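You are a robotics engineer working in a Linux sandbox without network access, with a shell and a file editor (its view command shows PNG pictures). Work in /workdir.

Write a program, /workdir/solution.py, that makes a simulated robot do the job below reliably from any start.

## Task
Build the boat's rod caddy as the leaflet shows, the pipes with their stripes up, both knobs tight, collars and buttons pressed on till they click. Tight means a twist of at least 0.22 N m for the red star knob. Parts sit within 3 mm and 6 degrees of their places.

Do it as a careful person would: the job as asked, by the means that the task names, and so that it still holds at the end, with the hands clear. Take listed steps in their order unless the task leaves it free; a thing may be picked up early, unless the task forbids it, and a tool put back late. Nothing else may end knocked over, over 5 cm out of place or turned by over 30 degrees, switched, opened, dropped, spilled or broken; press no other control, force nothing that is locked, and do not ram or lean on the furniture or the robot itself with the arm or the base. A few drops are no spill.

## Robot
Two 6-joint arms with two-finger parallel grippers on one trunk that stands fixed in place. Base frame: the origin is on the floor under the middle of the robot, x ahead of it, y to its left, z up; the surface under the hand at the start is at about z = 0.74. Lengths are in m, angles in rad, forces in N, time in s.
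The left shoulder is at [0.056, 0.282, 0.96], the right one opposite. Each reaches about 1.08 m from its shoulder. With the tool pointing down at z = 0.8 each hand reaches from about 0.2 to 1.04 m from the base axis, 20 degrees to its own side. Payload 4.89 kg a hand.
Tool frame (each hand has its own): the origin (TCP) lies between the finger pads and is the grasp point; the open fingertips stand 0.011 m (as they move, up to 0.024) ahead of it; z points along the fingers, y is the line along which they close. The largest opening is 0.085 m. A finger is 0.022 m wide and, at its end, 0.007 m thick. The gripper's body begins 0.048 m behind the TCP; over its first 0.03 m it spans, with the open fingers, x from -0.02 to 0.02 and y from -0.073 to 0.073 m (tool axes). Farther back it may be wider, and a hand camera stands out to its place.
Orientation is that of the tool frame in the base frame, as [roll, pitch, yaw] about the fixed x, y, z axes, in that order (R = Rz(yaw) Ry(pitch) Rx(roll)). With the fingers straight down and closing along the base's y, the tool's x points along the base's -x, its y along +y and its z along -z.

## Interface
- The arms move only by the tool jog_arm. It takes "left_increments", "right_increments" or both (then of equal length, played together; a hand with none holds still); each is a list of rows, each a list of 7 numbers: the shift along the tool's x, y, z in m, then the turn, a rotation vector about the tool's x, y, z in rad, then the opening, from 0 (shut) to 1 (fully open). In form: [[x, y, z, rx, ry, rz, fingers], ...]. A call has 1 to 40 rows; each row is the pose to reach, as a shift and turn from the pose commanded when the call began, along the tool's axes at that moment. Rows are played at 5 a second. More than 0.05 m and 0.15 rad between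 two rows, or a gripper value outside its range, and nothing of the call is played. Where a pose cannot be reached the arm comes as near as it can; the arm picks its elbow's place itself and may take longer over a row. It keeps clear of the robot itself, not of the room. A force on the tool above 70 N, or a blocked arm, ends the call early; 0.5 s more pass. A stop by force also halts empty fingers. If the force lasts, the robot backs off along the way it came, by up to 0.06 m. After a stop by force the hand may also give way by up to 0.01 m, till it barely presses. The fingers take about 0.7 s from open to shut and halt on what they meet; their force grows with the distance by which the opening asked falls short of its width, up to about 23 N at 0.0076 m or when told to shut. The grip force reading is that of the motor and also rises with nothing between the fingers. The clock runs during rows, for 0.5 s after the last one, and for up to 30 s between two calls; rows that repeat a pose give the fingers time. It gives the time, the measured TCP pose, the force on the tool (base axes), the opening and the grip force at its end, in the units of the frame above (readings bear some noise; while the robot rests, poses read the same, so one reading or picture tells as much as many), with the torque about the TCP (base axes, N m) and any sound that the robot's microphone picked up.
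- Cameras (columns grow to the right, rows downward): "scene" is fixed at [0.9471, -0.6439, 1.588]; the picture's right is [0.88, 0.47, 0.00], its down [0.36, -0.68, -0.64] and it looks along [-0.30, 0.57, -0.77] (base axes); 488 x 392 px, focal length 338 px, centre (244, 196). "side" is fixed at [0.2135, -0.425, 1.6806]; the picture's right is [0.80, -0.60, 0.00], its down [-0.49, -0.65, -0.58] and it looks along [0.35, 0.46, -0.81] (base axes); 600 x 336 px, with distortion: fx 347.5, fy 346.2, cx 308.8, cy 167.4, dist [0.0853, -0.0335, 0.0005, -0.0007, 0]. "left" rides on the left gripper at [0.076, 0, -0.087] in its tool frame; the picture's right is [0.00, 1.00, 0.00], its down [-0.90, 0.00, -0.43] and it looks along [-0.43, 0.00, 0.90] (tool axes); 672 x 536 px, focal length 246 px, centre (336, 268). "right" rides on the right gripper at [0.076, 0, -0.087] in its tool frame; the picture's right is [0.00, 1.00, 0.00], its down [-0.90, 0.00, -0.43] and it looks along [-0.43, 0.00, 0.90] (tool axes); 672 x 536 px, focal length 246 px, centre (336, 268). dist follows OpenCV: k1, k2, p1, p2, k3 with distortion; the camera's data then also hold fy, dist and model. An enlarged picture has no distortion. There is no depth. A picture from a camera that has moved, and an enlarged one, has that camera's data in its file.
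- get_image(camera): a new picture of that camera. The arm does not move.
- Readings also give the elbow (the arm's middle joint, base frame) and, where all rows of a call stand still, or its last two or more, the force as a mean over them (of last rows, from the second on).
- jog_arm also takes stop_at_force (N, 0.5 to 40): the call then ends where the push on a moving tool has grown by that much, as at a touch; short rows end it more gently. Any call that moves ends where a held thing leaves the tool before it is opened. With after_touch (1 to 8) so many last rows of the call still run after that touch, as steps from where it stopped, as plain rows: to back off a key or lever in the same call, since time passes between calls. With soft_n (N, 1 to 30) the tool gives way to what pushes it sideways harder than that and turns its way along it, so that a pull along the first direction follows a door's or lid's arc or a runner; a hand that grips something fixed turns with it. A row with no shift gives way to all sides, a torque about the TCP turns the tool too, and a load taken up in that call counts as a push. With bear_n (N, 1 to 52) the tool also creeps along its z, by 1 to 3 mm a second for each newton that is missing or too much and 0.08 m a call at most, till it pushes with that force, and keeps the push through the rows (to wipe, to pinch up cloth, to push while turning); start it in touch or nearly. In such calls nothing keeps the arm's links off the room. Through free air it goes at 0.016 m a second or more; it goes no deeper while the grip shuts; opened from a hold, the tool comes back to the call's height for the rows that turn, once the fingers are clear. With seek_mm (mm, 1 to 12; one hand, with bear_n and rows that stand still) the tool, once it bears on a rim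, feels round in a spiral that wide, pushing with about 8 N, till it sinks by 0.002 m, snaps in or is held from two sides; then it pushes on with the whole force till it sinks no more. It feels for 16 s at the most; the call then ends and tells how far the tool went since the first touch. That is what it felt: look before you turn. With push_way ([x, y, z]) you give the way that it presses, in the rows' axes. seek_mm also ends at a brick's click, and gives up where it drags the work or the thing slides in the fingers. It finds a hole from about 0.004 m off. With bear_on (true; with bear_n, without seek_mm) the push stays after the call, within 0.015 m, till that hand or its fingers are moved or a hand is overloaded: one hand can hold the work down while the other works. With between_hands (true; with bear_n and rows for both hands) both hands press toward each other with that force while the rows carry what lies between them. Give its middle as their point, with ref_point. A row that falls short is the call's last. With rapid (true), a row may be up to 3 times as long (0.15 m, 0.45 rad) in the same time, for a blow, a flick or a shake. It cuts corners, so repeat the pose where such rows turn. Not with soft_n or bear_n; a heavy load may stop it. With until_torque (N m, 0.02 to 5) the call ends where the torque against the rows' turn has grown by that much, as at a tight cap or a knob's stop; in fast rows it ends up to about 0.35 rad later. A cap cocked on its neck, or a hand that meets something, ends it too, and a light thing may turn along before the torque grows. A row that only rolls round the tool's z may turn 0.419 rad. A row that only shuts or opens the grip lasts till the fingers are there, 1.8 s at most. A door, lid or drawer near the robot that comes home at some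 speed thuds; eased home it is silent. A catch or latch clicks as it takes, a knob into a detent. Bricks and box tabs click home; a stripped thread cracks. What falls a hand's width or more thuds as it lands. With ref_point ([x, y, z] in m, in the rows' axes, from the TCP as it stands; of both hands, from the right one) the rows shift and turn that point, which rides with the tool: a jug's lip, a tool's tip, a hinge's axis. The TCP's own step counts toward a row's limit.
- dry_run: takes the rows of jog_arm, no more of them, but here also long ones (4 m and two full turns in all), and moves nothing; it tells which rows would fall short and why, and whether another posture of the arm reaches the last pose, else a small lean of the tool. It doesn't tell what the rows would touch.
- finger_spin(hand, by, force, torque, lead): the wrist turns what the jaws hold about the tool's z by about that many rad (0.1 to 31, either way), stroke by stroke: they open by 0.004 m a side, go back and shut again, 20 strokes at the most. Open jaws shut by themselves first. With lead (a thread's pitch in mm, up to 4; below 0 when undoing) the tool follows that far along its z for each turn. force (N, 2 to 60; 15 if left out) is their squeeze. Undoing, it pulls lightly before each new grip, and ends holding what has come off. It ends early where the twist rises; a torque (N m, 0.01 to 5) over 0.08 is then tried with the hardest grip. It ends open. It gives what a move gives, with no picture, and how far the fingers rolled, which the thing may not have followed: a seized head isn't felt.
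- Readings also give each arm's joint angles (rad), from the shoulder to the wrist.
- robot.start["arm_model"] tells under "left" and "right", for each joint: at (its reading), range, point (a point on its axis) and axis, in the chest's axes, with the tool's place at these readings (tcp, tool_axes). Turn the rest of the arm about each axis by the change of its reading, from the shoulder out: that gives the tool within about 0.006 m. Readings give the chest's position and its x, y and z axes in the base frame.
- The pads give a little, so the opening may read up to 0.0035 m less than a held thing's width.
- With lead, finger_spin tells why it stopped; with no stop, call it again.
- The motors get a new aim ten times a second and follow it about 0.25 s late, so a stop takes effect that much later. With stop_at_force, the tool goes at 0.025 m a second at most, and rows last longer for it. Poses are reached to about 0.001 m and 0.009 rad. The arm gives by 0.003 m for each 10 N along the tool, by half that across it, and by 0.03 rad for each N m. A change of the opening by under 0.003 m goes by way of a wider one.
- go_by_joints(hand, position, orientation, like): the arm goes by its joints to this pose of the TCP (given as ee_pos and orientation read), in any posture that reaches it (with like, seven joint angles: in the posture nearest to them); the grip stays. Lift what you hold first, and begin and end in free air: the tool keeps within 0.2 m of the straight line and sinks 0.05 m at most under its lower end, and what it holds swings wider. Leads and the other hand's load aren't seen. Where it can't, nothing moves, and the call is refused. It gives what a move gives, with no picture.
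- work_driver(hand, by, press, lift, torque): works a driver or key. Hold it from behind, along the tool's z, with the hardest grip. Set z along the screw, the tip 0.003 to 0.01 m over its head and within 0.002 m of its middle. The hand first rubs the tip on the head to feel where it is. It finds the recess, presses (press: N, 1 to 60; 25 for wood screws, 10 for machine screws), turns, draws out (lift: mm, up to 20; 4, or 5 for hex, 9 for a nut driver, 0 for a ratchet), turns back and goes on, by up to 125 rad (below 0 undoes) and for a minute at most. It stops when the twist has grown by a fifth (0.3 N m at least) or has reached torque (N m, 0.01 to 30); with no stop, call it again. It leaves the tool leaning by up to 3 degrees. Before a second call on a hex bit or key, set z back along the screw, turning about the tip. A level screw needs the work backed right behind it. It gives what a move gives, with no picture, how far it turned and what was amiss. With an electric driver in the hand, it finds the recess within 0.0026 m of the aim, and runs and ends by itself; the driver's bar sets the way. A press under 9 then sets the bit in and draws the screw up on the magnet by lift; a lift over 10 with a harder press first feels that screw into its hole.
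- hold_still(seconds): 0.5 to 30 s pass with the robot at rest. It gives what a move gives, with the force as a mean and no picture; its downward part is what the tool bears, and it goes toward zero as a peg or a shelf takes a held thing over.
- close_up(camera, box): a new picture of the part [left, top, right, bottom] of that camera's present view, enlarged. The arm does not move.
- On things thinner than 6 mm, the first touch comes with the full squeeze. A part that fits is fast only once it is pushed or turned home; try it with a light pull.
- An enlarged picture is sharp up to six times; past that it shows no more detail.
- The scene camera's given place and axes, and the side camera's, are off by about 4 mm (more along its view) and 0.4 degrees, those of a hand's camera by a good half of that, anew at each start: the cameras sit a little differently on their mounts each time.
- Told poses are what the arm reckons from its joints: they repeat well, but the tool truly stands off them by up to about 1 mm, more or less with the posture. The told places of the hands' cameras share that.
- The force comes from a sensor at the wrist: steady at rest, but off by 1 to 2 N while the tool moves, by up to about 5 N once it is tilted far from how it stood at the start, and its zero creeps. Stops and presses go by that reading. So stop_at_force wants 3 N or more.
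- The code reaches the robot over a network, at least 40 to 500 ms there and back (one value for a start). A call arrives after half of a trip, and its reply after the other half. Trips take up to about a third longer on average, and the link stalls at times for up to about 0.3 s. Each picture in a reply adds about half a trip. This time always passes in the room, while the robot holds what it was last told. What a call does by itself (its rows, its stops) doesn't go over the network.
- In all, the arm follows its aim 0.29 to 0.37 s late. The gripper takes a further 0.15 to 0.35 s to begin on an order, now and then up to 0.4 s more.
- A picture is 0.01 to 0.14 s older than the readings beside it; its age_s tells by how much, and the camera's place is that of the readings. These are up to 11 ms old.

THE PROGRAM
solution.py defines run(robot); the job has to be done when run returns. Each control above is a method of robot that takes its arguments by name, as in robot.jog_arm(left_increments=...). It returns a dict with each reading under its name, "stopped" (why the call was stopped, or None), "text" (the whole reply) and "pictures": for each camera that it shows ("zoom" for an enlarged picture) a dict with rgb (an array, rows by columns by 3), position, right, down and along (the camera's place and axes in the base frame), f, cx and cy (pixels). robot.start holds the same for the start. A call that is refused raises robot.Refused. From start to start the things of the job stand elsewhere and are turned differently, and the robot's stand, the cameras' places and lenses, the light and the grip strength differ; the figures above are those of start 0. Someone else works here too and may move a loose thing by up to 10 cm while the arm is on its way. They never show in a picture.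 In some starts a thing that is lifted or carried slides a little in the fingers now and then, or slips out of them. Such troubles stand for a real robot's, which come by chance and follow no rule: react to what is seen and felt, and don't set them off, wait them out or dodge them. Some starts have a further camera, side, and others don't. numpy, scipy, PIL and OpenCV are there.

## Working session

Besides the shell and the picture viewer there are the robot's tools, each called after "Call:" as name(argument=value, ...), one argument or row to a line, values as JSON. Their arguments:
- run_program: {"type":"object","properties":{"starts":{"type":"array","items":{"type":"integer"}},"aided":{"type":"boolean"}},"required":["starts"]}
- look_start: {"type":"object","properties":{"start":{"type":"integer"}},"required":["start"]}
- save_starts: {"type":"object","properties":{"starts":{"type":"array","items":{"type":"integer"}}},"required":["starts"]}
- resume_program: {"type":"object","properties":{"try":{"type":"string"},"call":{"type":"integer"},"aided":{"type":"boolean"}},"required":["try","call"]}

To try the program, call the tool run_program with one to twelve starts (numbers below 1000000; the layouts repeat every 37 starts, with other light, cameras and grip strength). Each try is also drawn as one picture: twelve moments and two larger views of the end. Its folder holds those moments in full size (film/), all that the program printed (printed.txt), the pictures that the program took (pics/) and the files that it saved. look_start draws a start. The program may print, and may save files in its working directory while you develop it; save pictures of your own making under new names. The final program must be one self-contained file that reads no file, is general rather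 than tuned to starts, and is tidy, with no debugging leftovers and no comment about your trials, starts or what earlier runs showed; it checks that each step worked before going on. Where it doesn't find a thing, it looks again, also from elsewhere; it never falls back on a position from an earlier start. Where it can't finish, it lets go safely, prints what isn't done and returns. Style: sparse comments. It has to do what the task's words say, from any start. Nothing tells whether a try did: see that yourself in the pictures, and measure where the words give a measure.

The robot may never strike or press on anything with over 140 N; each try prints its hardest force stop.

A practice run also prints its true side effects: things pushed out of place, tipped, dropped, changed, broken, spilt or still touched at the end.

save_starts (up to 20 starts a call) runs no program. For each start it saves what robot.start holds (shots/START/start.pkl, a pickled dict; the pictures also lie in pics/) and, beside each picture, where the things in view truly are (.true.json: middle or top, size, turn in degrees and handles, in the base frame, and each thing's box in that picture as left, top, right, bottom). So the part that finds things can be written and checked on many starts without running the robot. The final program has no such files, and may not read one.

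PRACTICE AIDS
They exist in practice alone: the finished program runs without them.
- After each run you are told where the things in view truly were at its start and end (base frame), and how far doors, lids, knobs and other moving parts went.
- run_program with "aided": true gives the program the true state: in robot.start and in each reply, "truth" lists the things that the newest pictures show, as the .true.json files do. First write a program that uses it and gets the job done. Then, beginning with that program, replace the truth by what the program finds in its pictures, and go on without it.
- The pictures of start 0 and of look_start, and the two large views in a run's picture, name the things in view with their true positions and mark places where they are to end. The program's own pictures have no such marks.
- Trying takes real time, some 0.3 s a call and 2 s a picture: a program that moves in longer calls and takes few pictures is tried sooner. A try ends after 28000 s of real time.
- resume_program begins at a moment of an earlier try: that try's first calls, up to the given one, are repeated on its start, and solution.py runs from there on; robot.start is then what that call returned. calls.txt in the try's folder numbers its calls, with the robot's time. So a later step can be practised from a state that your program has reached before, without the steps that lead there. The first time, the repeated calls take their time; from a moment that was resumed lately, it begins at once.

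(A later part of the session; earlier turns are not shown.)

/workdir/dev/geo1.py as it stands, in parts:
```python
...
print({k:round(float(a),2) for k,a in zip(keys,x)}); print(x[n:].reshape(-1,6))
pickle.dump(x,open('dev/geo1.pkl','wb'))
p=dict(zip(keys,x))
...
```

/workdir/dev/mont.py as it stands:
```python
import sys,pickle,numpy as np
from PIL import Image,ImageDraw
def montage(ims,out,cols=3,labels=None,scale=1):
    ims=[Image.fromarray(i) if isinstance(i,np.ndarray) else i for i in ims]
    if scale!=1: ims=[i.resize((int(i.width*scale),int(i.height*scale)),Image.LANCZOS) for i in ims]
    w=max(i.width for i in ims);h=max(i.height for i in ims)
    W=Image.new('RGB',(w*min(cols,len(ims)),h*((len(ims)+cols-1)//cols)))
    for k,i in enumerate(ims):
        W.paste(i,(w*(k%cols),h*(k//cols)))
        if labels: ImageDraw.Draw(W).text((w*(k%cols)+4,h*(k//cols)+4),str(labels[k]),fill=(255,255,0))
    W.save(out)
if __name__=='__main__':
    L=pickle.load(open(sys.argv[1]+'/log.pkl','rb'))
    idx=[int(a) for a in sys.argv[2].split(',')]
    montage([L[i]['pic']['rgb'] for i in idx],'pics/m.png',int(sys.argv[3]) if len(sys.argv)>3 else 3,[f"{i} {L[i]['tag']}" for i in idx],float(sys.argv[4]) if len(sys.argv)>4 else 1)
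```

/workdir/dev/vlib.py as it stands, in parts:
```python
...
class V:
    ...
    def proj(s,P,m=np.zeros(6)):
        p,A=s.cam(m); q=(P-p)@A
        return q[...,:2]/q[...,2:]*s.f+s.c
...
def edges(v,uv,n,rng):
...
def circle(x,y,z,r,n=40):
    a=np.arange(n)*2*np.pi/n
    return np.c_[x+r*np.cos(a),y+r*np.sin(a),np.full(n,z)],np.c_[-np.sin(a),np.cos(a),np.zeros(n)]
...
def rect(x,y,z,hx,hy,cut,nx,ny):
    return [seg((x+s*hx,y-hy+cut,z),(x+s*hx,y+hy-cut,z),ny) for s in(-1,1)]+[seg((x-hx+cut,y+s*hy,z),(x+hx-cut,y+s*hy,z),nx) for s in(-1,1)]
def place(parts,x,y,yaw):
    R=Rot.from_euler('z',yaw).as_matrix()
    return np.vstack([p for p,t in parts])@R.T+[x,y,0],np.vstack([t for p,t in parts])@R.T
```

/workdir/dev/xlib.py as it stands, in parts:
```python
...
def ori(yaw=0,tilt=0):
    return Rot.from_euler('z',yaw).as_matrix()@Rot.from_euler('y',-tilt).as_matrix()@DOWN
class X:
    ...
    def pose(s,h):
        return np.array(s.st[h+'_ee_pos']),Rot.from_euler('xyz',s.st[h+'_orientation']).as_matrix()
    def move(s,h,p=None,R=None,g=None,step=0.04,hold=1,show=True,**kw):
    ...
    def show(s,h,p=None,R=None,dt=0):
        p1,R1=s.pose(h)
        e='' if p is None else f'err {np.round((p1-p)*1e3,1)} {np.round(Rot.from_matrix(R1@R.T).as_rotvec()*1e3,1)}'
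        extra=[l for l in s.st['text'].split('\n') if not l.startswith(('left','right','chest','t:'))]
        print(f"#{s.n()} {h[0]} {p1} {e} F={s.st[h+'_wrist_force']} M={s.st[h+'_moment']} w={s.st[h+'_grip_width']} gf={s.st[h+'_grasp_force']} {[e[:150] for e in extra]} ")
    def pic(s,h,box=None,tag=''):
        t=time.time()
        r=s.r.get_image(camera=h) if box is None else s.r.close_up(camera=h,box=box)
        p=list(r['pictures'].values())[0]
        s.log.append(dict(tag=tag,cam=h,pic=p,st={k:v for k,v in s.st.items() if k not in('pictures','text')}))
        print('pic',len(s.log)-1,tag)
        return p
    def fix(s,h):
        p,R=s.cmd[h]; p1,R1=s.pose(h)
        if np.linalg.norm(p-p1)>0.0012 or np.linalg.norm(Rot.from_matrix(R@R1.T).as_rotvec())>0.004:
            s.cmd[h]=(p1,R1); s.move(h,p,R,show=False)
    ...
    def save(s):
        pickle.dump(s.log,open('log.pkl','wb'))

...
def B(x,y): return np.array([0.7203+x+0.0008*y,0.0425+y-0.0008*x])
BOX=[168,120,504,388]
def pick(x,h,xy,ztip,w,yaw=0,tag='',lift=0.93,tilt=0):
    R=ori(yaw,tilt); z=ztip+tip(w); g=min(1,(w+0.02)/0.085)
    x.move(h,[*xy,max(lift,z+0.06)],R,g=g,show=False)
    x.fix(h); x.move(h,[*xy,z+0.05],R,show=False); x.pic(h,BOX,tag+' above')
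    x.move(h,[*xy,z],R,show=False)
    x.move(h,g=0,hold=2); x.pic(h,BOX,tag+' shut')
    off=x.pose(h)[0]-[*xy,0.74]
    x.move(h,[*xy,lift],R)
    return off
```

```bash
cd /workdir; cat > dev/t.py <<'EOF'
import sys; sys.path.insert(0,'dev')
from vlib import *
import pickle
np.set_printoptions(precision=2,suppress=True,linewidth=150)
xx=pickle.load(open('dev/geo1.pkl','rb')); n=len(xx)-60; m=xx[n-6:n]/1000
y=rect(0,0,0,.029,.22,.012,8,120)+[circle(0,k,0,.02145) for k in(.125,.05,-.025,-.135)]+rect(0,-.08,0,.0195,.0125,.002,10,8)
M,T=place(y,0,0,0)
def fit(e,p0,R0):
    v=V(e); x=np.zeros(6)
    W=lambda x,P:(P@Rot.from_rotvec(x[3:]).as_matrix().T+x[:3])@R0.T+p0
    for rng in(10,8,5,3,2,1.5):
        uv=v.proj(W(x,M),m); t=v.proj(W(x,M+T*1e-4),m)-uv; t/=np.linalg.norm(t,axis=1)[:,None]; nn=t[:,::-1]*[1,-1]
        q,ok=edges(v,uv,nn,rng)
        r=least_squares(lambda x:((v.proj(W(x,M[ok]),m)-q[ok])*nn[ok]).sum(1),x,loss='cauchy',f_scale=rng/6,x_scale=1e-3); x=r.x
    print(e['tag'],e['st']['t'],x*1e3,np.mean(abs(r.fun)<0.4))
for run in('009','010'):
  for e in pickle.load(open(f'runs/{run}_start0/log.pkl','rb')):
    p=np.array(e['st']['left_ee_pos']); web='web' in e['tag']
    fit(e,p+[0,-0.0125 if web else -0.003,-0.013 if web else -0.009],np.eye(3))
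EOF
python3 dev/t.py
```

```text
web 0.003 146.6 [ 0.32  0.76 -0.47  0.11 -4.97 -0.57] 0.9347181008902077
web 0.008 148.7 [ 0.44  0.87 -0.25  0.04 -5.05 -0.26] 0.9266862170087976
web 0.02 151.6 [ 0.53  0.77 -0.55  0.27 -4.61 -0.36] 0.9285714285714286
wide 0.008 171.7 [ 0.17  0.33  0.19  0.53 -0.29 -0.76] 0.8658008658008658
wide 0.02 174.6 [ 0.36 -0.03 -0.01  0.38 -0.83 -1.03] 0.8744588744588745
wide 177.3 [ 0.55  0.3   0.38 -0.06  1.06 -0.92] 0.7991266375545851
web 0.01 149.0 [ 0.56  0.55 -0.2   0.55  0.29  0.06] 0.8390092879256966
web 0.02 156.2 [ 0.55  0.66 -0.62  0.5   0.31 -0.02] 0.8518518518518519
web 0.03 162.8 [ 0.24  0.57 -0.6   0.58  0.22 -0.02] 0.8390092879256966
web 0.045 169.1 [ 0.51  0.69 -6.6   4.21  0.76 -0.32] 0.8661202185792349
```

```bash
cd /workdir; sed -i 's/x.move(h,\[\*xy,lift\],R)/x.move(h,[*xy,lift],R,step=0.02)/' dev/xlib.py; cat > dev/e6.py <<'EOF'
def run(robot):
    x=X(robot); x.g['left']=0
    h='left'
    t=np.r_[B(0,0.0125)+[-0.0005,-0.0005],0.847+0.0253]
    x.move(h,t+[0,0,0.04],ori(-0.0008),step=0.02,show=False); x.fix(h); x.move(h,t+[0,0,0.028]); x.pic(h,None,'yoke hover')
    x.move('right',[0.70,-0.25,0.96],ori(1.2),g=1,show=False); x.pic('right',[250,160,500,360],'yoke hover')
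    x.move(h,t+[0,0,-0.002],stop_at_force=6,step=0.002); x.pic('right',[250,160,500,360],'yoke down')
    x.move(h,g=0.7); x.move(h,t+[0,0,0.08]); x.pic(h,None,'yoke down')
    x.move('right',[0.55,-0.45,1.09],ori(0),show=False)
    off=pick(x,h,[0.614,0.0915],0.7415,0.036,tag='knob',lift=0.93)
    t=np.r_[B(0,0.2),0.87]+off*[0,0,1]
    x.move(h,t+[0,0,0.03],step=0.02,show=False); x.fix(h); x.move(h,t+[0,0,0.01]); x.pic(h,BOX,'knob hover')
    x.move(h,t+[0,0,-0.01],stop_at_force=4,step=0.002); x.pic(h,BOX,'knob on')
    for i in range(3):
        x.st=robot.finger_spin(hand=h,by=25,lead=1.25,torque=0.35); x.show(h); print(x.st['text'].split('\n')[0][:600]); x.pic(h,BOX,'knob spun')
    x.save()
EOF
cat dev/xlib.py dev/e6.py > solution.py
```

```text
(no output)
```

Call:
resume_program(
  try="runs/010_start0",
  call=82,
  aided=true,
)

```text
start 0: the program ran to its end; ended at 384 s after 29 calls; force stops 0; side effects: none; picture: runs/011_start0/film.png
truly, at the start (base frame, m): blue butt cup middle [0.577, -0.296, 0.754], turned 98.0 degrees; white rod pipe middle [0.622, 0.328, 0.822], turned 57.0 degrees; blue butt cup middle [0.869, -0.422, 0.754], turned 109.0 degrees; white rod pipe middle [0.829, 0.488, 0.822], turned -104.0 degrees; blue butt cup middle [0.804, -0.274, 0.754], turned -9.0 degrees; white rod pipe middle [0.91, 0.248, 0.822], turned 105.0 degrees; black post middle [0.921, 0.074, 0.782], turned 5.0 degrees; black post middle [0.725, -0.303, 0.782], turned -154.0 degrees; holed yoke board middle [0.837, 0.042, 0.746], turned -90.0 degrees; green pliers sheath middle [0.628, -0.412, 0.78], turned -50.0 degrees; orange lure cup middle [0.923, -0.136, 0.776], turned 74.0 degrees; flared collar middle [0.575, 0.182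, 0.753], turned -59.0 degrees; yellow leash button middle [0.605, 0.461, 0.749], turned -142.0 degrees; flared collar middle [0.736, 0.41, 0.753], turned 59.0 degrees; yellow leash button middle [0.571, 0.011, 0.749], turned 60.0 degrees; flared collar middle [0.878, 0.361, 0.753], turned 73.0 degrees
truly, at the end (base frame, m): blue butt cup middle [0.577, -0.296, 0.754], turned 98.0 degrees; white rod pipe middle [0.622, 0.328, 0.822], turned 57.0 degrees; blue butt cup middle [0.869, -0.422, 0.754], turned 109.0 degrees; white rod pipe middle [0.829, 0.488, 0.822], turned -104.0 degrees; blue butt cup middle [0.718, 0.017, 0.764], turned -9.0 degrees; white rod pipe middle [0.91, 0.248, 0.822], turned 105.0 degrees; black post middle [0.716, 0.242, 0.804], turned -1.0 degrees; black post middle [0.719, -0.158, 0.804], turned -144.0 degrees; holed yoke board middle [0.718, 0.043, 0.853], turned -90.0 degrees; green pliers sheath middle [0.628, -0.412, 0.78], turned -50.0 degrees; orange lure cup middle [0.923, -0.136, 0.776], turned 74.0 degrees; flared collar middle [0.575, 0.182, 0.753], turned -59.0 degrees; yellow leash button middle [0.605, 0.461, 0.749], turned -142.0 degrees; flared collar middle [0.736, 0.41, 0.753], turned 59.0 degrees; yellow leash button middle [0.675, 0.054, 0.771], turned 63.0 degrees; flared collar middle [0.878, 0.361, 0.753], turned 73.0 degrees
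#3 l [0.7205 0.0539 0.9007] err [ 0.7 -0.6  0.4] [-1.6 -2.   0.2] F=[0.0, -0.4, -2.3] M=[0.06, -0.01, 0.0] w=0.0372 gf=22.3 [] 
pic 0 yoke hover
pic 1 yoke hover
#7 l [0.7198 0.054  0.8941] err [-0.  -0.5 23.8] [-0.4 -0.   2.4] F=[-0.4, 0.3, -1.8] M=[-0.03, -0.06, 0.01] w=0.0372 gf=22.6 ["stopped in row 6 (left hand): the force on the tool changed by as much as was asked; the commanded pose now lies on the row's line, as far along as th"] 
pic 2 yoke down
#9 l [0.7198 0.0541 0.8939] err [ 0.   0.1 -0.2] [-1.2 -0.   0. ] F=[-0.2, 0.4, -0.2] M=[-0.06, -0.05, 0.01] w=0.06 gf=0.2 [] 
#10 l [0.7197 0.0541 0.9519] err [-0.1 -0.4 -0.4] [-1.2 -0.   0. ] F=[0.2, 0.0, -0.2] M=[-0.01, 0.0, -0.03] w=0.06 gf=0.0 [] 
pic 3 yoke down
pic 4 knob above
#17 l [0.6139 0.0916 0.7642] err [-0.1  0.1 -0.4] [-1.6 -0.   1.6] F=[0.0, 0.0, 0.4] M=[0.0, 0.01, 0.0] w=0.0352 gf=23.2 [] 
pic 5 knob shut
#19 l [0.6144 0.0923 0.9299] err [ 0.4  0.8 -0.1] [-1.6 -0.   1.6] F=[0.2, -0.2, -0.2] M=[0.01, 0.02, -0.01] w=0.0352 gf=22.8 [] 
#21 l [0.7209 0.2423 0.9041] err [ 0.4 -0.2 -0.1] [-1.6 -2.   1.6] F=[0.0, -0.1, -0.4] M=[0.03, -0.02, 0.0] w=0.0352 gf=22.6 [] 
pic 6 knob hover
#23 l [0.7211 0.2422 0.8946] err [ 0.6 -0.3 10.4] [-1.6 -2.   1.6] F=[0.2, -0.2, 0.5] M=[0.02, 0.02, 0.02] w=0.0352 gf=22.4 ["stopped in row 7 (left hand): the force on the tool changed by as much as was asked; the commanded pose now lies on the row's line, as far along as th"] 
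pic 7 knob on
#25 l [0.7167 0.2415 0.8948]  F=[0.6, -0.2, -0.3] M=[0.03, 0.06, 0.01] w=0.0524 gf=0.1 ['fingers rolled: 18.326', 'strokes: 7'] 
t: 256.1
pic 8 knob spun
#27 l [0.7166 0.242  0.8935]  F=[0.1, 0.1, -0.7] M=[-0.03, -0.01, -0.01] w=0.0524 gf=0.0 ['fingers rolled: 15.708', 'strokes: 6'] 
t: 322.3
pic 9 knob spun
#29 l [0.7171 0.2422 0.892 ]  F=[0.2, -0.4, -0.3] M=[0.03, 0.02, -0.03] w=0.0524 gf=0.1 ['fingers rolled: 9.861', 'strokes: 6', 'stopped: the twist at the wrist rose to the torque asked for'] 
t: 383.9
pic 10 knob spun
```

```bash
cd /workdir; d=$(ls -d runs/* | tail -1); echo $d;  cut -c1-320 $d/printed.txt | head -12; python3 dev/mont.py $d 1,2,3,4,5,6,7,8,10 5 0.6
```

```text
runs/011_start0
#3 l [0.7205 0.0539 0.9007] err [ 0.7 -0.6  0.4] [-1.6 -2.   0.2] F=[0.0, -0.4, -2.3] M=[0.06, -0.01, 0.0] w=0.0372 gf=22.3 [] 
pic 0 yoke hover
pic 1 yoke hover
#7 l [0.7198 0.054  0.8941] err [-0.  -0.5 23.8] [-0.4 -0.   2.4] F=[-0.4, 0.3, -1.8] M=[-0.03, -0.06, 0.01] w=0.0372 gf=22.6 ["stopped in row 6 (left hand): the force on the tool changed by as much as was asked; the commanded pose now lies on the row's line, as far along as th"] 
pic 2 yoke down
#9 l [0.7198 0.0541 0.8939] err [ 0.   0.1 -0.2] [-1.2 -0.   0. ] F=[-0.2, 0.4, -0.2] M=[-0.06, -0.05, 0.01] w=0.06 gf=0.2 [] 
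#10 l [0.7197 0.0541 0.9519] err [-0.1 -0.4 -0.4] [-1.2 -0.   0. ] F=[0.2, 0.0, -0.2] M=[-0.01, 0.0, -0.03] w=0.06 gf=0.0 [] 
pic 3 yoke down
pic 4 knob above
#17 l [0.6139 0.0916 0.7642] err [-0.1  0.1 -0.4] [-1.6 -0.   1.6] F=[0.0, 0.0, 0.4] M=[0.0, 0.01, 0.0] w=0.0352 gf=23.2 [] 
pic 5 knob shut
#19 l [0.6144 0.0923 0.9299] err [ 0.4  0.8 -0.1] [-1.6 -0.   1.6] F=[0.2, -0.2, -0.2] M=[0.01, 0.02, -0.01] w=0.0352 gf=22.8 [] 
```

View /workdir/pics/m.png

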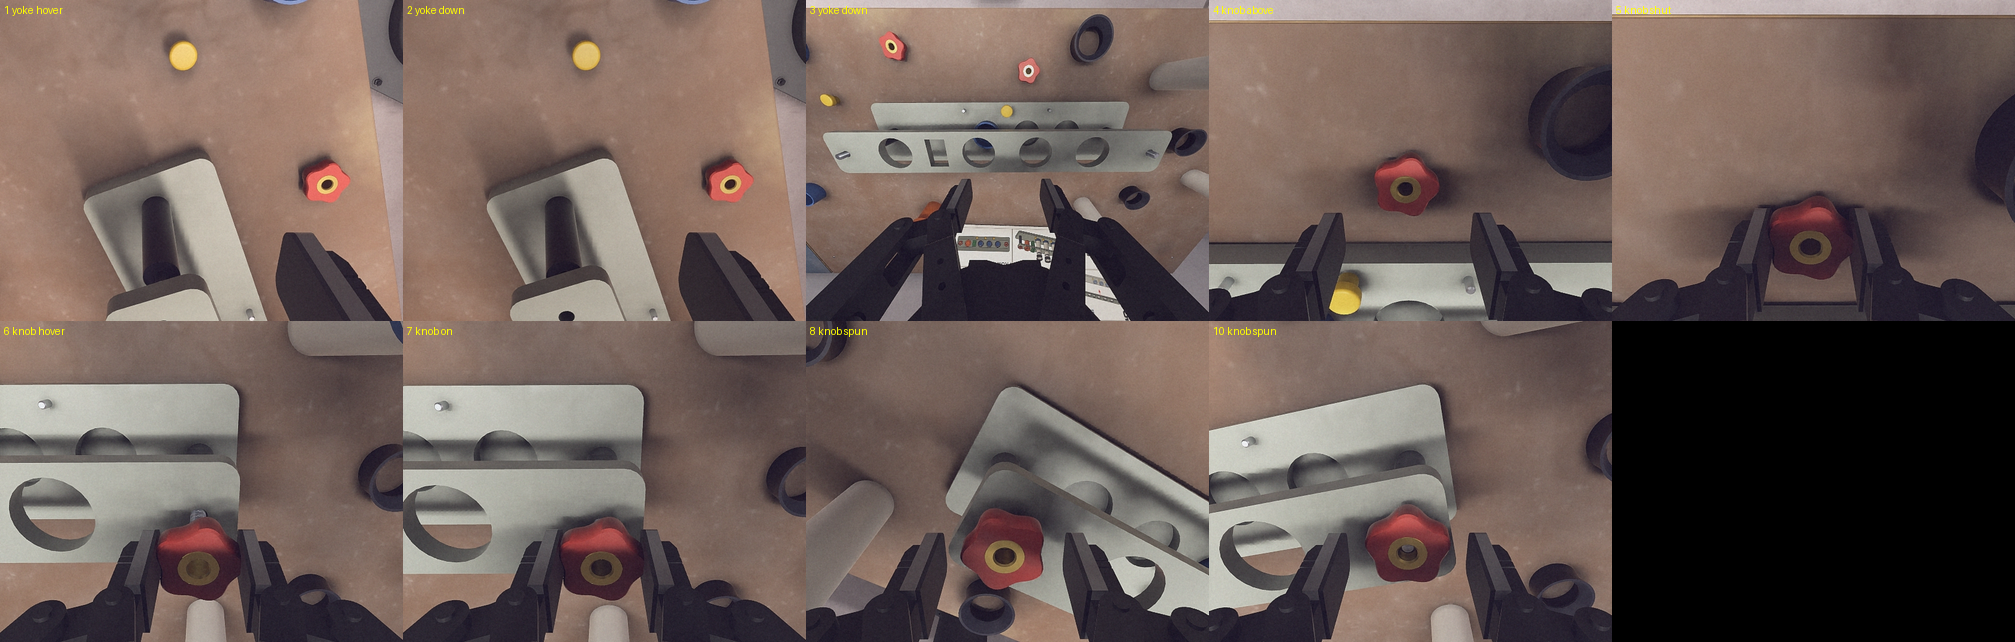

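```bash
cd /workdir; tail -1 runs/011_start0/calls.txt; cat > dev/e7.py <<'EOF'
def B(x,y): return np.array([0.7178+x-0.008*y,0.0423+y+0.008*x])
def run(robot):
    x=X(robot); x.g['left']=0.62
    h='left'
    x.move(h,x.pose(h)[0]+[0,0,0.08],show=False)
    x.move(h,[0.6,0.45,1.1],ori(0),show=False)
    h='right'
    def put(t,above,below,g,tag,R=None,press=None):
        x.move(h,np.r_[t[:2],x.cmd[h][0][2]],R,step=0.025,show=False); x.fix(h); x.move(h,t+[0,0,above],step=0.02); x.pic(h,None,tag+' hover')
        x.move(h,t+[0,0,-below],stop_at_force=8,step=0.004)
        if x.pose(h)[0][2]>t[2]+0.004:
            x.move(h,bear_n=8,seek_mm=4,hold=3); x.move(h,x.pose(h)[0]*[1,1,0]+[0,0,t[2]-below],stop_at_force=8,step=0.004)
        if press: x.move(h,x.cmd[h][0]+[0,0,-0.02],stop_at_force=press,step=0.001)
        x.move(h,g=g,hold=2); x.move(h,x.cmd[h][0]+[0,0,0.05],show=False); x.pic(h,BOX,tag+' done')
    off=pick(x,h,[0.628,-0.412],0.806,0.032,yaw=np.radians(40),tag='sheath',lift=0.98)
    put(np.r_[B(0,-0.08),0.785]+off*[0,0,1],0.085,0.006,0.55,'sheath',ori(0.008))
    x.move(h,x.cmd[h][0]+[0,0,0.05],show=False)
    x.move(h,[0.85,-0.2,0.95],ori(0.2,0.15),show=False)
    off=pick(x,h,[0.923,-0.136],0.80,0.05,yaw=0.2,tilt=0.15,tag='lure',lift=0.97)
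    put(np.r_[B(0,-0.135),0.794]+off*[0,0,1],0.075,0.006,0.72,'lure',ori(1.4,0.15))
    x.move(h,[0.55,-0.45,1.09],ori(0),show=False)
    h='left'
    off=pick(x,h,[0.622,0.328],0.868,0.041,tag='pipe',lift=1.05)
    put(np.r_[B(0,-0.025),0.753]+off*[0,0,1],0.115,0.006,0.7,'pipe')
    x.move(h,x.cmd[h][0]+[0,0,0.05],show=False)
    off=pick(x,h,[0.575,0.182],0.744,0.05,tag='collar',lift=1.0)
    put(np.r_[B(0,-0.025),0.918]+off*[0,0,1],0.012,0.02,0.8,'collar',press=30)
    x.move('right',[0.70,-0.2,1.0],ori(1.4,0.5),g=1,show=False); x.pic('right',[168,100,504,368],'side')
    x.save()
EOF
cat dev/xlib.py dev/e7.py > solution.py
```

```text
111 384.1 s close_up
```

Call:
resume_program(
  try="runs/011_start0",
  call=111,
  aided=true,
)

```text
start 0: the program ran to its end; ended at 563 s after 75 calls; force stops 0; side effects: none; picture: runs/012_start0/film.png
truly, at the start (base frame, m): blue butt cup middle [0.577, -0.296, 0.754], turned 98.0 degrees; white rod pipe middle [0.622, 0.328, 0.822], turned 57.0 degrees; blue butt cup middle [0.869, -0.422, 0.754], turned 109.0 degrees; white rod pipe middle [0.829, 0.488, 0.822], turned -104.0 degrees; blue butt cup middle [0.804, -0.274, 0.754], turned -9.0 degrees; white rod pipe middle [0.91, 0.248, 0.822], turned 105.0 degrees; black post middle [0.921, 0.074, 0.782], turned 5.0 degrees; black post middle [0.725, -0.303, 0.782], turned -154.0 degrees; holed yoke board middle [0.837, 0.042, 0.746], turned -90.0 degrees; green pliers sheath middle [0.628, -0.412, 0.78], turned -50.0 degrees; orange lure cup middle [0.923, -0.136, 0.776], turned 74.0 degrees; flared collar middle [0.575, 0.182, 0.753], turned -59.0 degrees; yellow leash button middle [0.605, 0.461, 0.749], turned -142.0 degrees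; flared collar middle [0.736, 0.41, 0.753], turned 59.0 degrees; yellow leash button middle [0.571, 0.011, 0.749], turned 60.0 degrees; flared collar middle [0.878, 0.361, 0.753], turned 73.0 degrees
truly, at the end (base frame, m): blue butt cup middle [0.577, -0.296, 0.754], turned 98.0 degrees; white rod pipe middle [0.716, 0.015, 0.837], turned 52.0 degrees; blue butt cup middle [0.869, -0.422, 0.754], turned 109.0 degrees; white rod pipe middle [0.829, 0.488, 0.822], turned -104.0 degrees; blue butt cup middle [0.717, 0.015, 0.764], turned -14.0 degrees; white rod pipe middle [0.91, 0.248, 0.822], turned 105.0 degrees; black post middle [0.716, 0.239, 0.804], turned -1.0 degrees; black post middle [0.717, -0.16, 0.805], turned -144.0 degrees; holed yoke board middle [0.717, 0.04, 0.853], turned -90.0 degrees; green pliers sheath middle [0.717, -0.041, 0.833], turned -90.0 degrees; orange lure cup middle [0.921, -0.22, 0.776], turned 73.0 degrees; flared collar middle [0.716, 0.015, 0.919], turned -62.0 degrees; yellow leash button middle [0.605, 0.461, 0.749], turned -142.0 degrees; flared collar middle [0.736, 0.41, 0.753], turned 59.0 degrees; yellow leash button middle [0.674, 0.052, 0.771], turned 62.0 degrees; flared collar middle [0.878, 0.361, 0.753], turned 73.0 degrees
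err [  0.5   0.2 112.1] [-1.6 -2.   3.6] F=[0.1, 0.1, 0.0] M=[-0.06, -0.1, 0.0] w=0.042 gf=22.5 ["stopped in row 6 (left hand): the force on the tool changed by as much as was asked; the commanded pose now lies on the row's line, as far along as th"] 
#51 l [0.7151 0.0181 0.9296] err [ -3.4   0.6 -80.3] [-39.    3.7   9. ] F=[0.0, -0.2, -1.1] M=[0.02, -0.01, 0.0] w=0.042 gf=22.6 ['the left tool went since the first touch: [-0.0034, 0.0008, -0.0803]'] 
#52 l [0.7153 0.0182 0.9264] err [ 0.2  0.1 28.6] [-1. -0.  0.] F=[-0.2, 0.4, 0.4] M=[-0.02, 0.01, 0.01] w=0.042 gf=22.8 ["stopped in row 4 (left hand): the force on the tool changed by as much as was asked; the commanded pose now lies on the row's line, as far along as th"] 
#53 l [0.7153 0.018  0.9264] err [ 0.  -0.2  0. ] [ 7.   3.1 -0. ] F=[0.1, -0.2, -0.7] M=[0.02, -0.01, 0.01] w=0.0596 gf=0.0 [] 
pic 11 pipe done
pic 12 collar above
#62 l [0.5756 0.1821 0.7658] err [0.6 0.1 0.7] [ 1.6 -2.   1.6] F=[-0.6, -0.2, 2.0] M=[0.07, 0.02, 0.0] w=0.0536 gf=22.6 [] 
pic 13 collar shut
#64 l [0.5753 0.182  1.0004] err [0.3 0.  0.4] [ 1.6 -2.   1.6] F=[-0.1, -0.1, -0.8] M=[0.01, -0.04, -0.04] w=0.0536 gf=23.1 [] 
#66 l [0.7193 0.0176 0.9637] err [1.3 0.3 7.9] [ 3.6 -7.   0.4] F=[1.5, 0.7, 12.9] M=[0.16, 0.01, -0.03] w=0.0536 gf=22.5 [] 
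pic 14 collar hover
#68 l [0.7185 0.0174 0.9567] err [ 0.5  0.1 32.9] [ 3.6 -7.   1.6] F=[0.0, 0.6, 1.7] M=[-0.02, -0.07, 0.0] w=0.0532 gf=22.4 ["stopped in row 4 (left hand): the force on the tool changed by as much as was asked; the commanded pose now lies on the row's line, as far along as th"] 
#69 l [0.7202 0.0125 0.9346] err [  1.7  -4.9 -22.1] [-5.2  0.  -9.2] F=[0.8, -0.4, 0.9] M=[0.01, 0.05, 0.0] w=0.0532 gf=22.4 ['the left tool went since the first touch: [0.002, -0.0046, -0.0219]', 'stopped in row 4 (left hand): it sank and bears again, or is held from two sides; the commanded pose is now the measured one'] 
#70 l [0.7209 0.012  0.9334] err [ 0.7 -0.5  9.6] [-2. -5.  1.] F=[0.7, -0.2, -0.4] M=[-0.02, 0.03, -0.01] w=0.0532 gf=22.1 ["stopped in row 4 (left hand): the force on the tool changed by as much as was asked; the commanded pose now lies on the row's line, as far along as th"] 
#71 l [0.7215 0.0124 0.9255] err [ 0.6  0.4 12.1] [ -0.1 -11.    1. ] F=[-2.4, 3.7, 20.5] M=[0.0, -0.11, 0.03] w=0.0536 gf=22.2 [] 
#72 l [0.7212 0.0126 0.9248] err [ 0.3  0.6 11.4] [ -0.1 -12.    1. ] F=[-0.1, 0.0, -0.4] M=[-0.01, -0.03, 0.0] w=0.0684 gf=0.2 [] 
pic 15 collar done
pic 16 side
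```

```bash
cd /workdir; d=$(ls -d runs/* | tail -1); echo $d;  sed 's/stopped in row.*/STOP/; s/ M=.*w=/ w=/' $d/printed.txt | cut -c1-250 | grep -v ^pic; python3 dev/mont.py $d 0,1,2,3,4,5,6,7,8,9,10,11,12,13,14,15,16 6 0.5
```

```text
runs/012_start0
#9 r [ 0.629  -0.4125  0.83  ] err [ 1.  -0.5  0.5] [-2.2 -4.5 -0.5] F=[0.0, 0.1, 0.5] w=0.032 gf=22.6 [] 
#11 r [ 0.628  -0.4119  0.98  ] err [0.  0.1 0. ] [-1.5 -3.8 -0.5] F=[0.2, 0.5, -0.9] w=0.032 gf=22.7 [] 
#13 r [ 0.7182 -0.0375  0.9596] err [-0.2  0.2 -0.4] [-1.6 -3.   0.6] F=[0.1, 0.0, 0.0] w=0.032 gf=23.0 [] 
#15 r [ 0.719  -0.0375  0.8829] err [ 0.6  0.2 13.9] [-3.6 -3.   0.6] F=[0.1, 0.1, 0.9] w=0.032 gf=22.6 ["STOP
#16 r [ 0.7202 -0.0408  0.8838] err [ 1.2 -3.3  0.9] [ 12.2  19.  -19.3] F=[-10.3, 9.5, 8.6] w=0.032 gf=22.9 ['the right tool went since the first touch: [0.0015, -0.0032, 0.0008]'] 
#17 r [ 0.719  -0.0409  0.8835] err [-1.2 -0.1 14.5] [0.1 5.  0. ] F=[-5.6, 0.7, 1.1] w=0.032 gf=23.0 ["STOP
#18 r [ 0.7182 -0.0406  0.8835] err [-0.8  0.3  0. ] [-0.  0.  2.] F=[-0.1, 0.4, 0.2] w=0.0472 gf=0.0 [] 
#28 r [ 0.9229 -0.1361  0.8214] err [-0.1 -0.1  0.3] [2.1 2.5 1. ] F=[0.2, 0.4, 0.0] w=0.0 gf=18.3 [] 
#30 r [ 0.9231 -0.1357  0.9703] err [0.1 0.3 0.3] [2.1 2.5 1. ] F=[0.1, 0.4, -0.2] w=0.0 gf=18.8 [] 
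#33 r [ 0.7187 -0.0922  0.9498] err [-0.2  0.5 -0.6] [-0.6 -3.5 -2.9] F=[-0.2, 0.3, -0.5] w=0.0 gf=18.5 [] 
#35 r [ 0.7197 -0.0923  0.8689] err [ 0.8  0.4 -0.5] [-0.3 -1.6 -2.6] F=[-0.1, 0.5, -0.7] w=0.0 gf=19.0 [] 
#36 r [ 0.7202 -0.0926  0.8714] err [1.3 0.1 2. ] [-3.9 -4.9 -1.2] F=[0.2, -0.2, 2.7] w=0.0656 gf=0.0 [] 
#44 l [0.6219 0.3275 0.8908] err [-0.1 -0.5  0.3] [-1.6 -0.   3.6] F=[0.1, -0.1, -0.4] w=0.042 gf=22.2 [] 
#46 l [0.6213 0.3277 1.0504] err [-0.7 -0.3  0.4] [-1.6 -0.   3.6] F=[0.0, -0.3, -1.7] w=0.042 gf=23.1 [] 
#48 l [0.7186 0.0177 1.0197] err [0.6 0.4 0.9] [-1.6 -0.   3.6] F=[0.1, -0.1, -1.3] w=0.042 gf=22.6 [] 
#50 l [0.7185 0.0175 1.0099] err [  0.5   0.2 112.1] [-1.6 -2.   3.6] F=[0.1, 0.1, 0.0] w=0.042 gf=22.5 ["STOP
#51 l [0.7151 0.0181 0.9296] err [ -3.4   0.6 -80.3] [-39.    3.7   9. ] F=[0.0, -0.2, -1.1] w=0.042 gf=22.6 ['the left tool went since the first touch: [-0.0034, 0.0008, -0.0803]'] 
#52 l [0.7153 0.0182 0.9264] err [ 0.2  0.1 28.6] [-1. -0.  0.] F=[-0.2, 0.4, 0.4] w=0.042 gf=22.8 ["STOP
#53 l [0.7153 0.018  0.9264] err [ 0.  -0.2  0. ] [ 7.   3.1 -0. ] F=[0.1, -0.2, -0.7] w=0.0596 gf=0.0 [] 
#62 l [0.5756 0.1821 0.7658] err [0.6 0.1 0.7] [ 1.6 -2.   1.6] F=[-0.6, -0.2, 2.0] w=0.0536 gf=22.6 [] 
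#64 l [0.5753 0.182  1.0004] err [0.3 0.  0.4] [ 1.6 -2.   1.6] F=[-0.1, -0.1, -0.8] w=0.0536 gf=23.1 [] 
#66 l [0.7193 0.0176 0.9637] err [1.3 0.3 7.9] [ 3.6 -7.   0.4] F=[1.5, 0.7, 12.9] w=0.0536 gf=22.5 [] 
#68 l [0.7185 0.0174 0.9567] err [ 0.5  0.1 32.9] [ 3.6 -7.   1.6] F=[0.0, 0.6, 1.7] w=0.0532 gf=22.4 ["STOP
#69 l [0.7202 0.0125 0.9346] err [  1.7  -4.9 -22.1] [-5.2  0.  -9.2] F=[0.8, -0.4, 0.9] w=0.0532 gf=22.4 ['the left tool went since the first touch: [0.002, -0.0046, -0.0219]', 'STOP
#70 l [0.7209 0.012  0.9334] err [ 0.7 -0.5  9.6] [-2. -5.  1.] F=[0.7, -0.2, -0.4] w=0.0532 gf=22.1 ["STOP
#71 l [0.7215 0.0124 0.9255] err [ 0.6  0.4 12.1] [ -0.1 -11.    1. ] F=[-2.4, 3.7, 20.5] w=0.0536 gf=22.2 [] 
#72 l [0.7212 0.0126 0.9248] err [ 0.3  0.6 11.4] [ -0.1 -12.    1. ] F=[-0.1, 0.0, -0.4] w=0.0684 gf=0.2 [] 
```

View /workdir/pics/m.png

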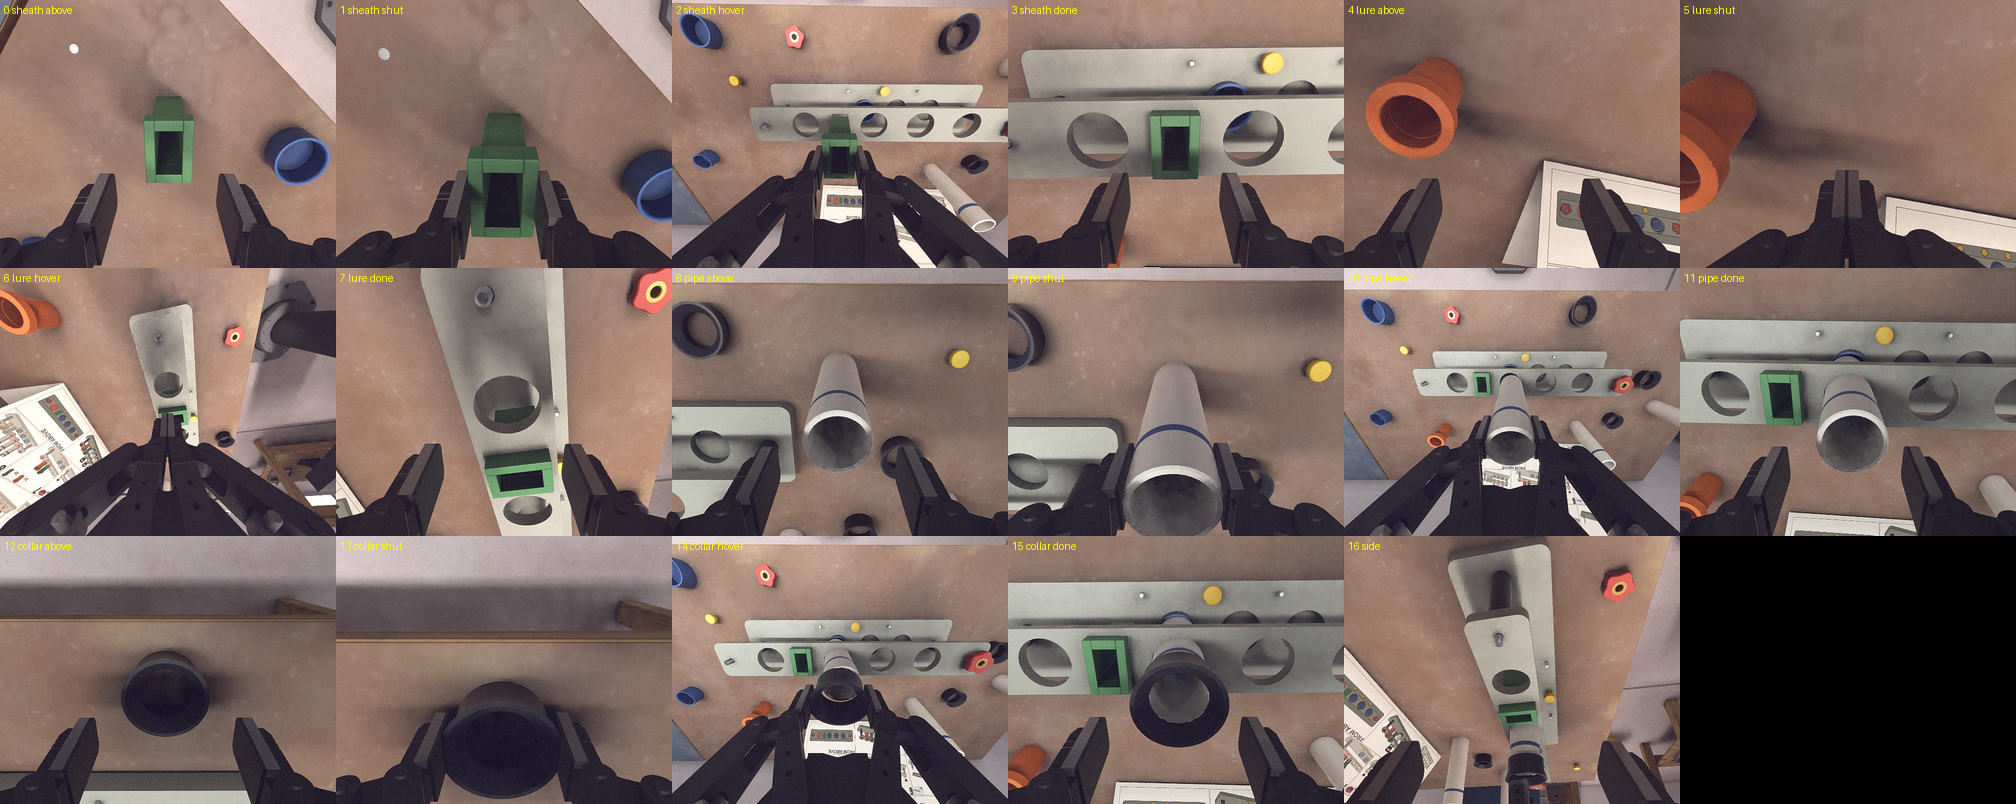

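```bash
cd /workdir; cat > dev/t.py <<'EOF'
import sys; sys.path.insert(0,'dev')
import pickle,numpy as np
from mont import montage
ld=lambda r:pickle.load(open(f'runs/{r}_start0/log.pkl','rb'))
a,b,c=ld('007'),ld('011'),ld('012')
def crop(e,x,y,s=130,gam=0.6):
    im=e['pic']['rgb'][max(0,y-s):y+s,max(0,x-s):x+s]
    return (255*(im/255.)**gam).astype(np.uint8)
montage([crop(a[1],330,390),crop(a[7],330,380),crop(a[11],330,390),crop(b[5],330,390),crop(c[1],330,350),crop(c[4],150,220),crop(c[9],330,400),crop(c[13],330,400),crop(c[15],340,320),crop(c[16],360,410)],'pics/m.png',5,scale=1.4)
EOF
python3 dev/t.py
```

```text
(no output)
```

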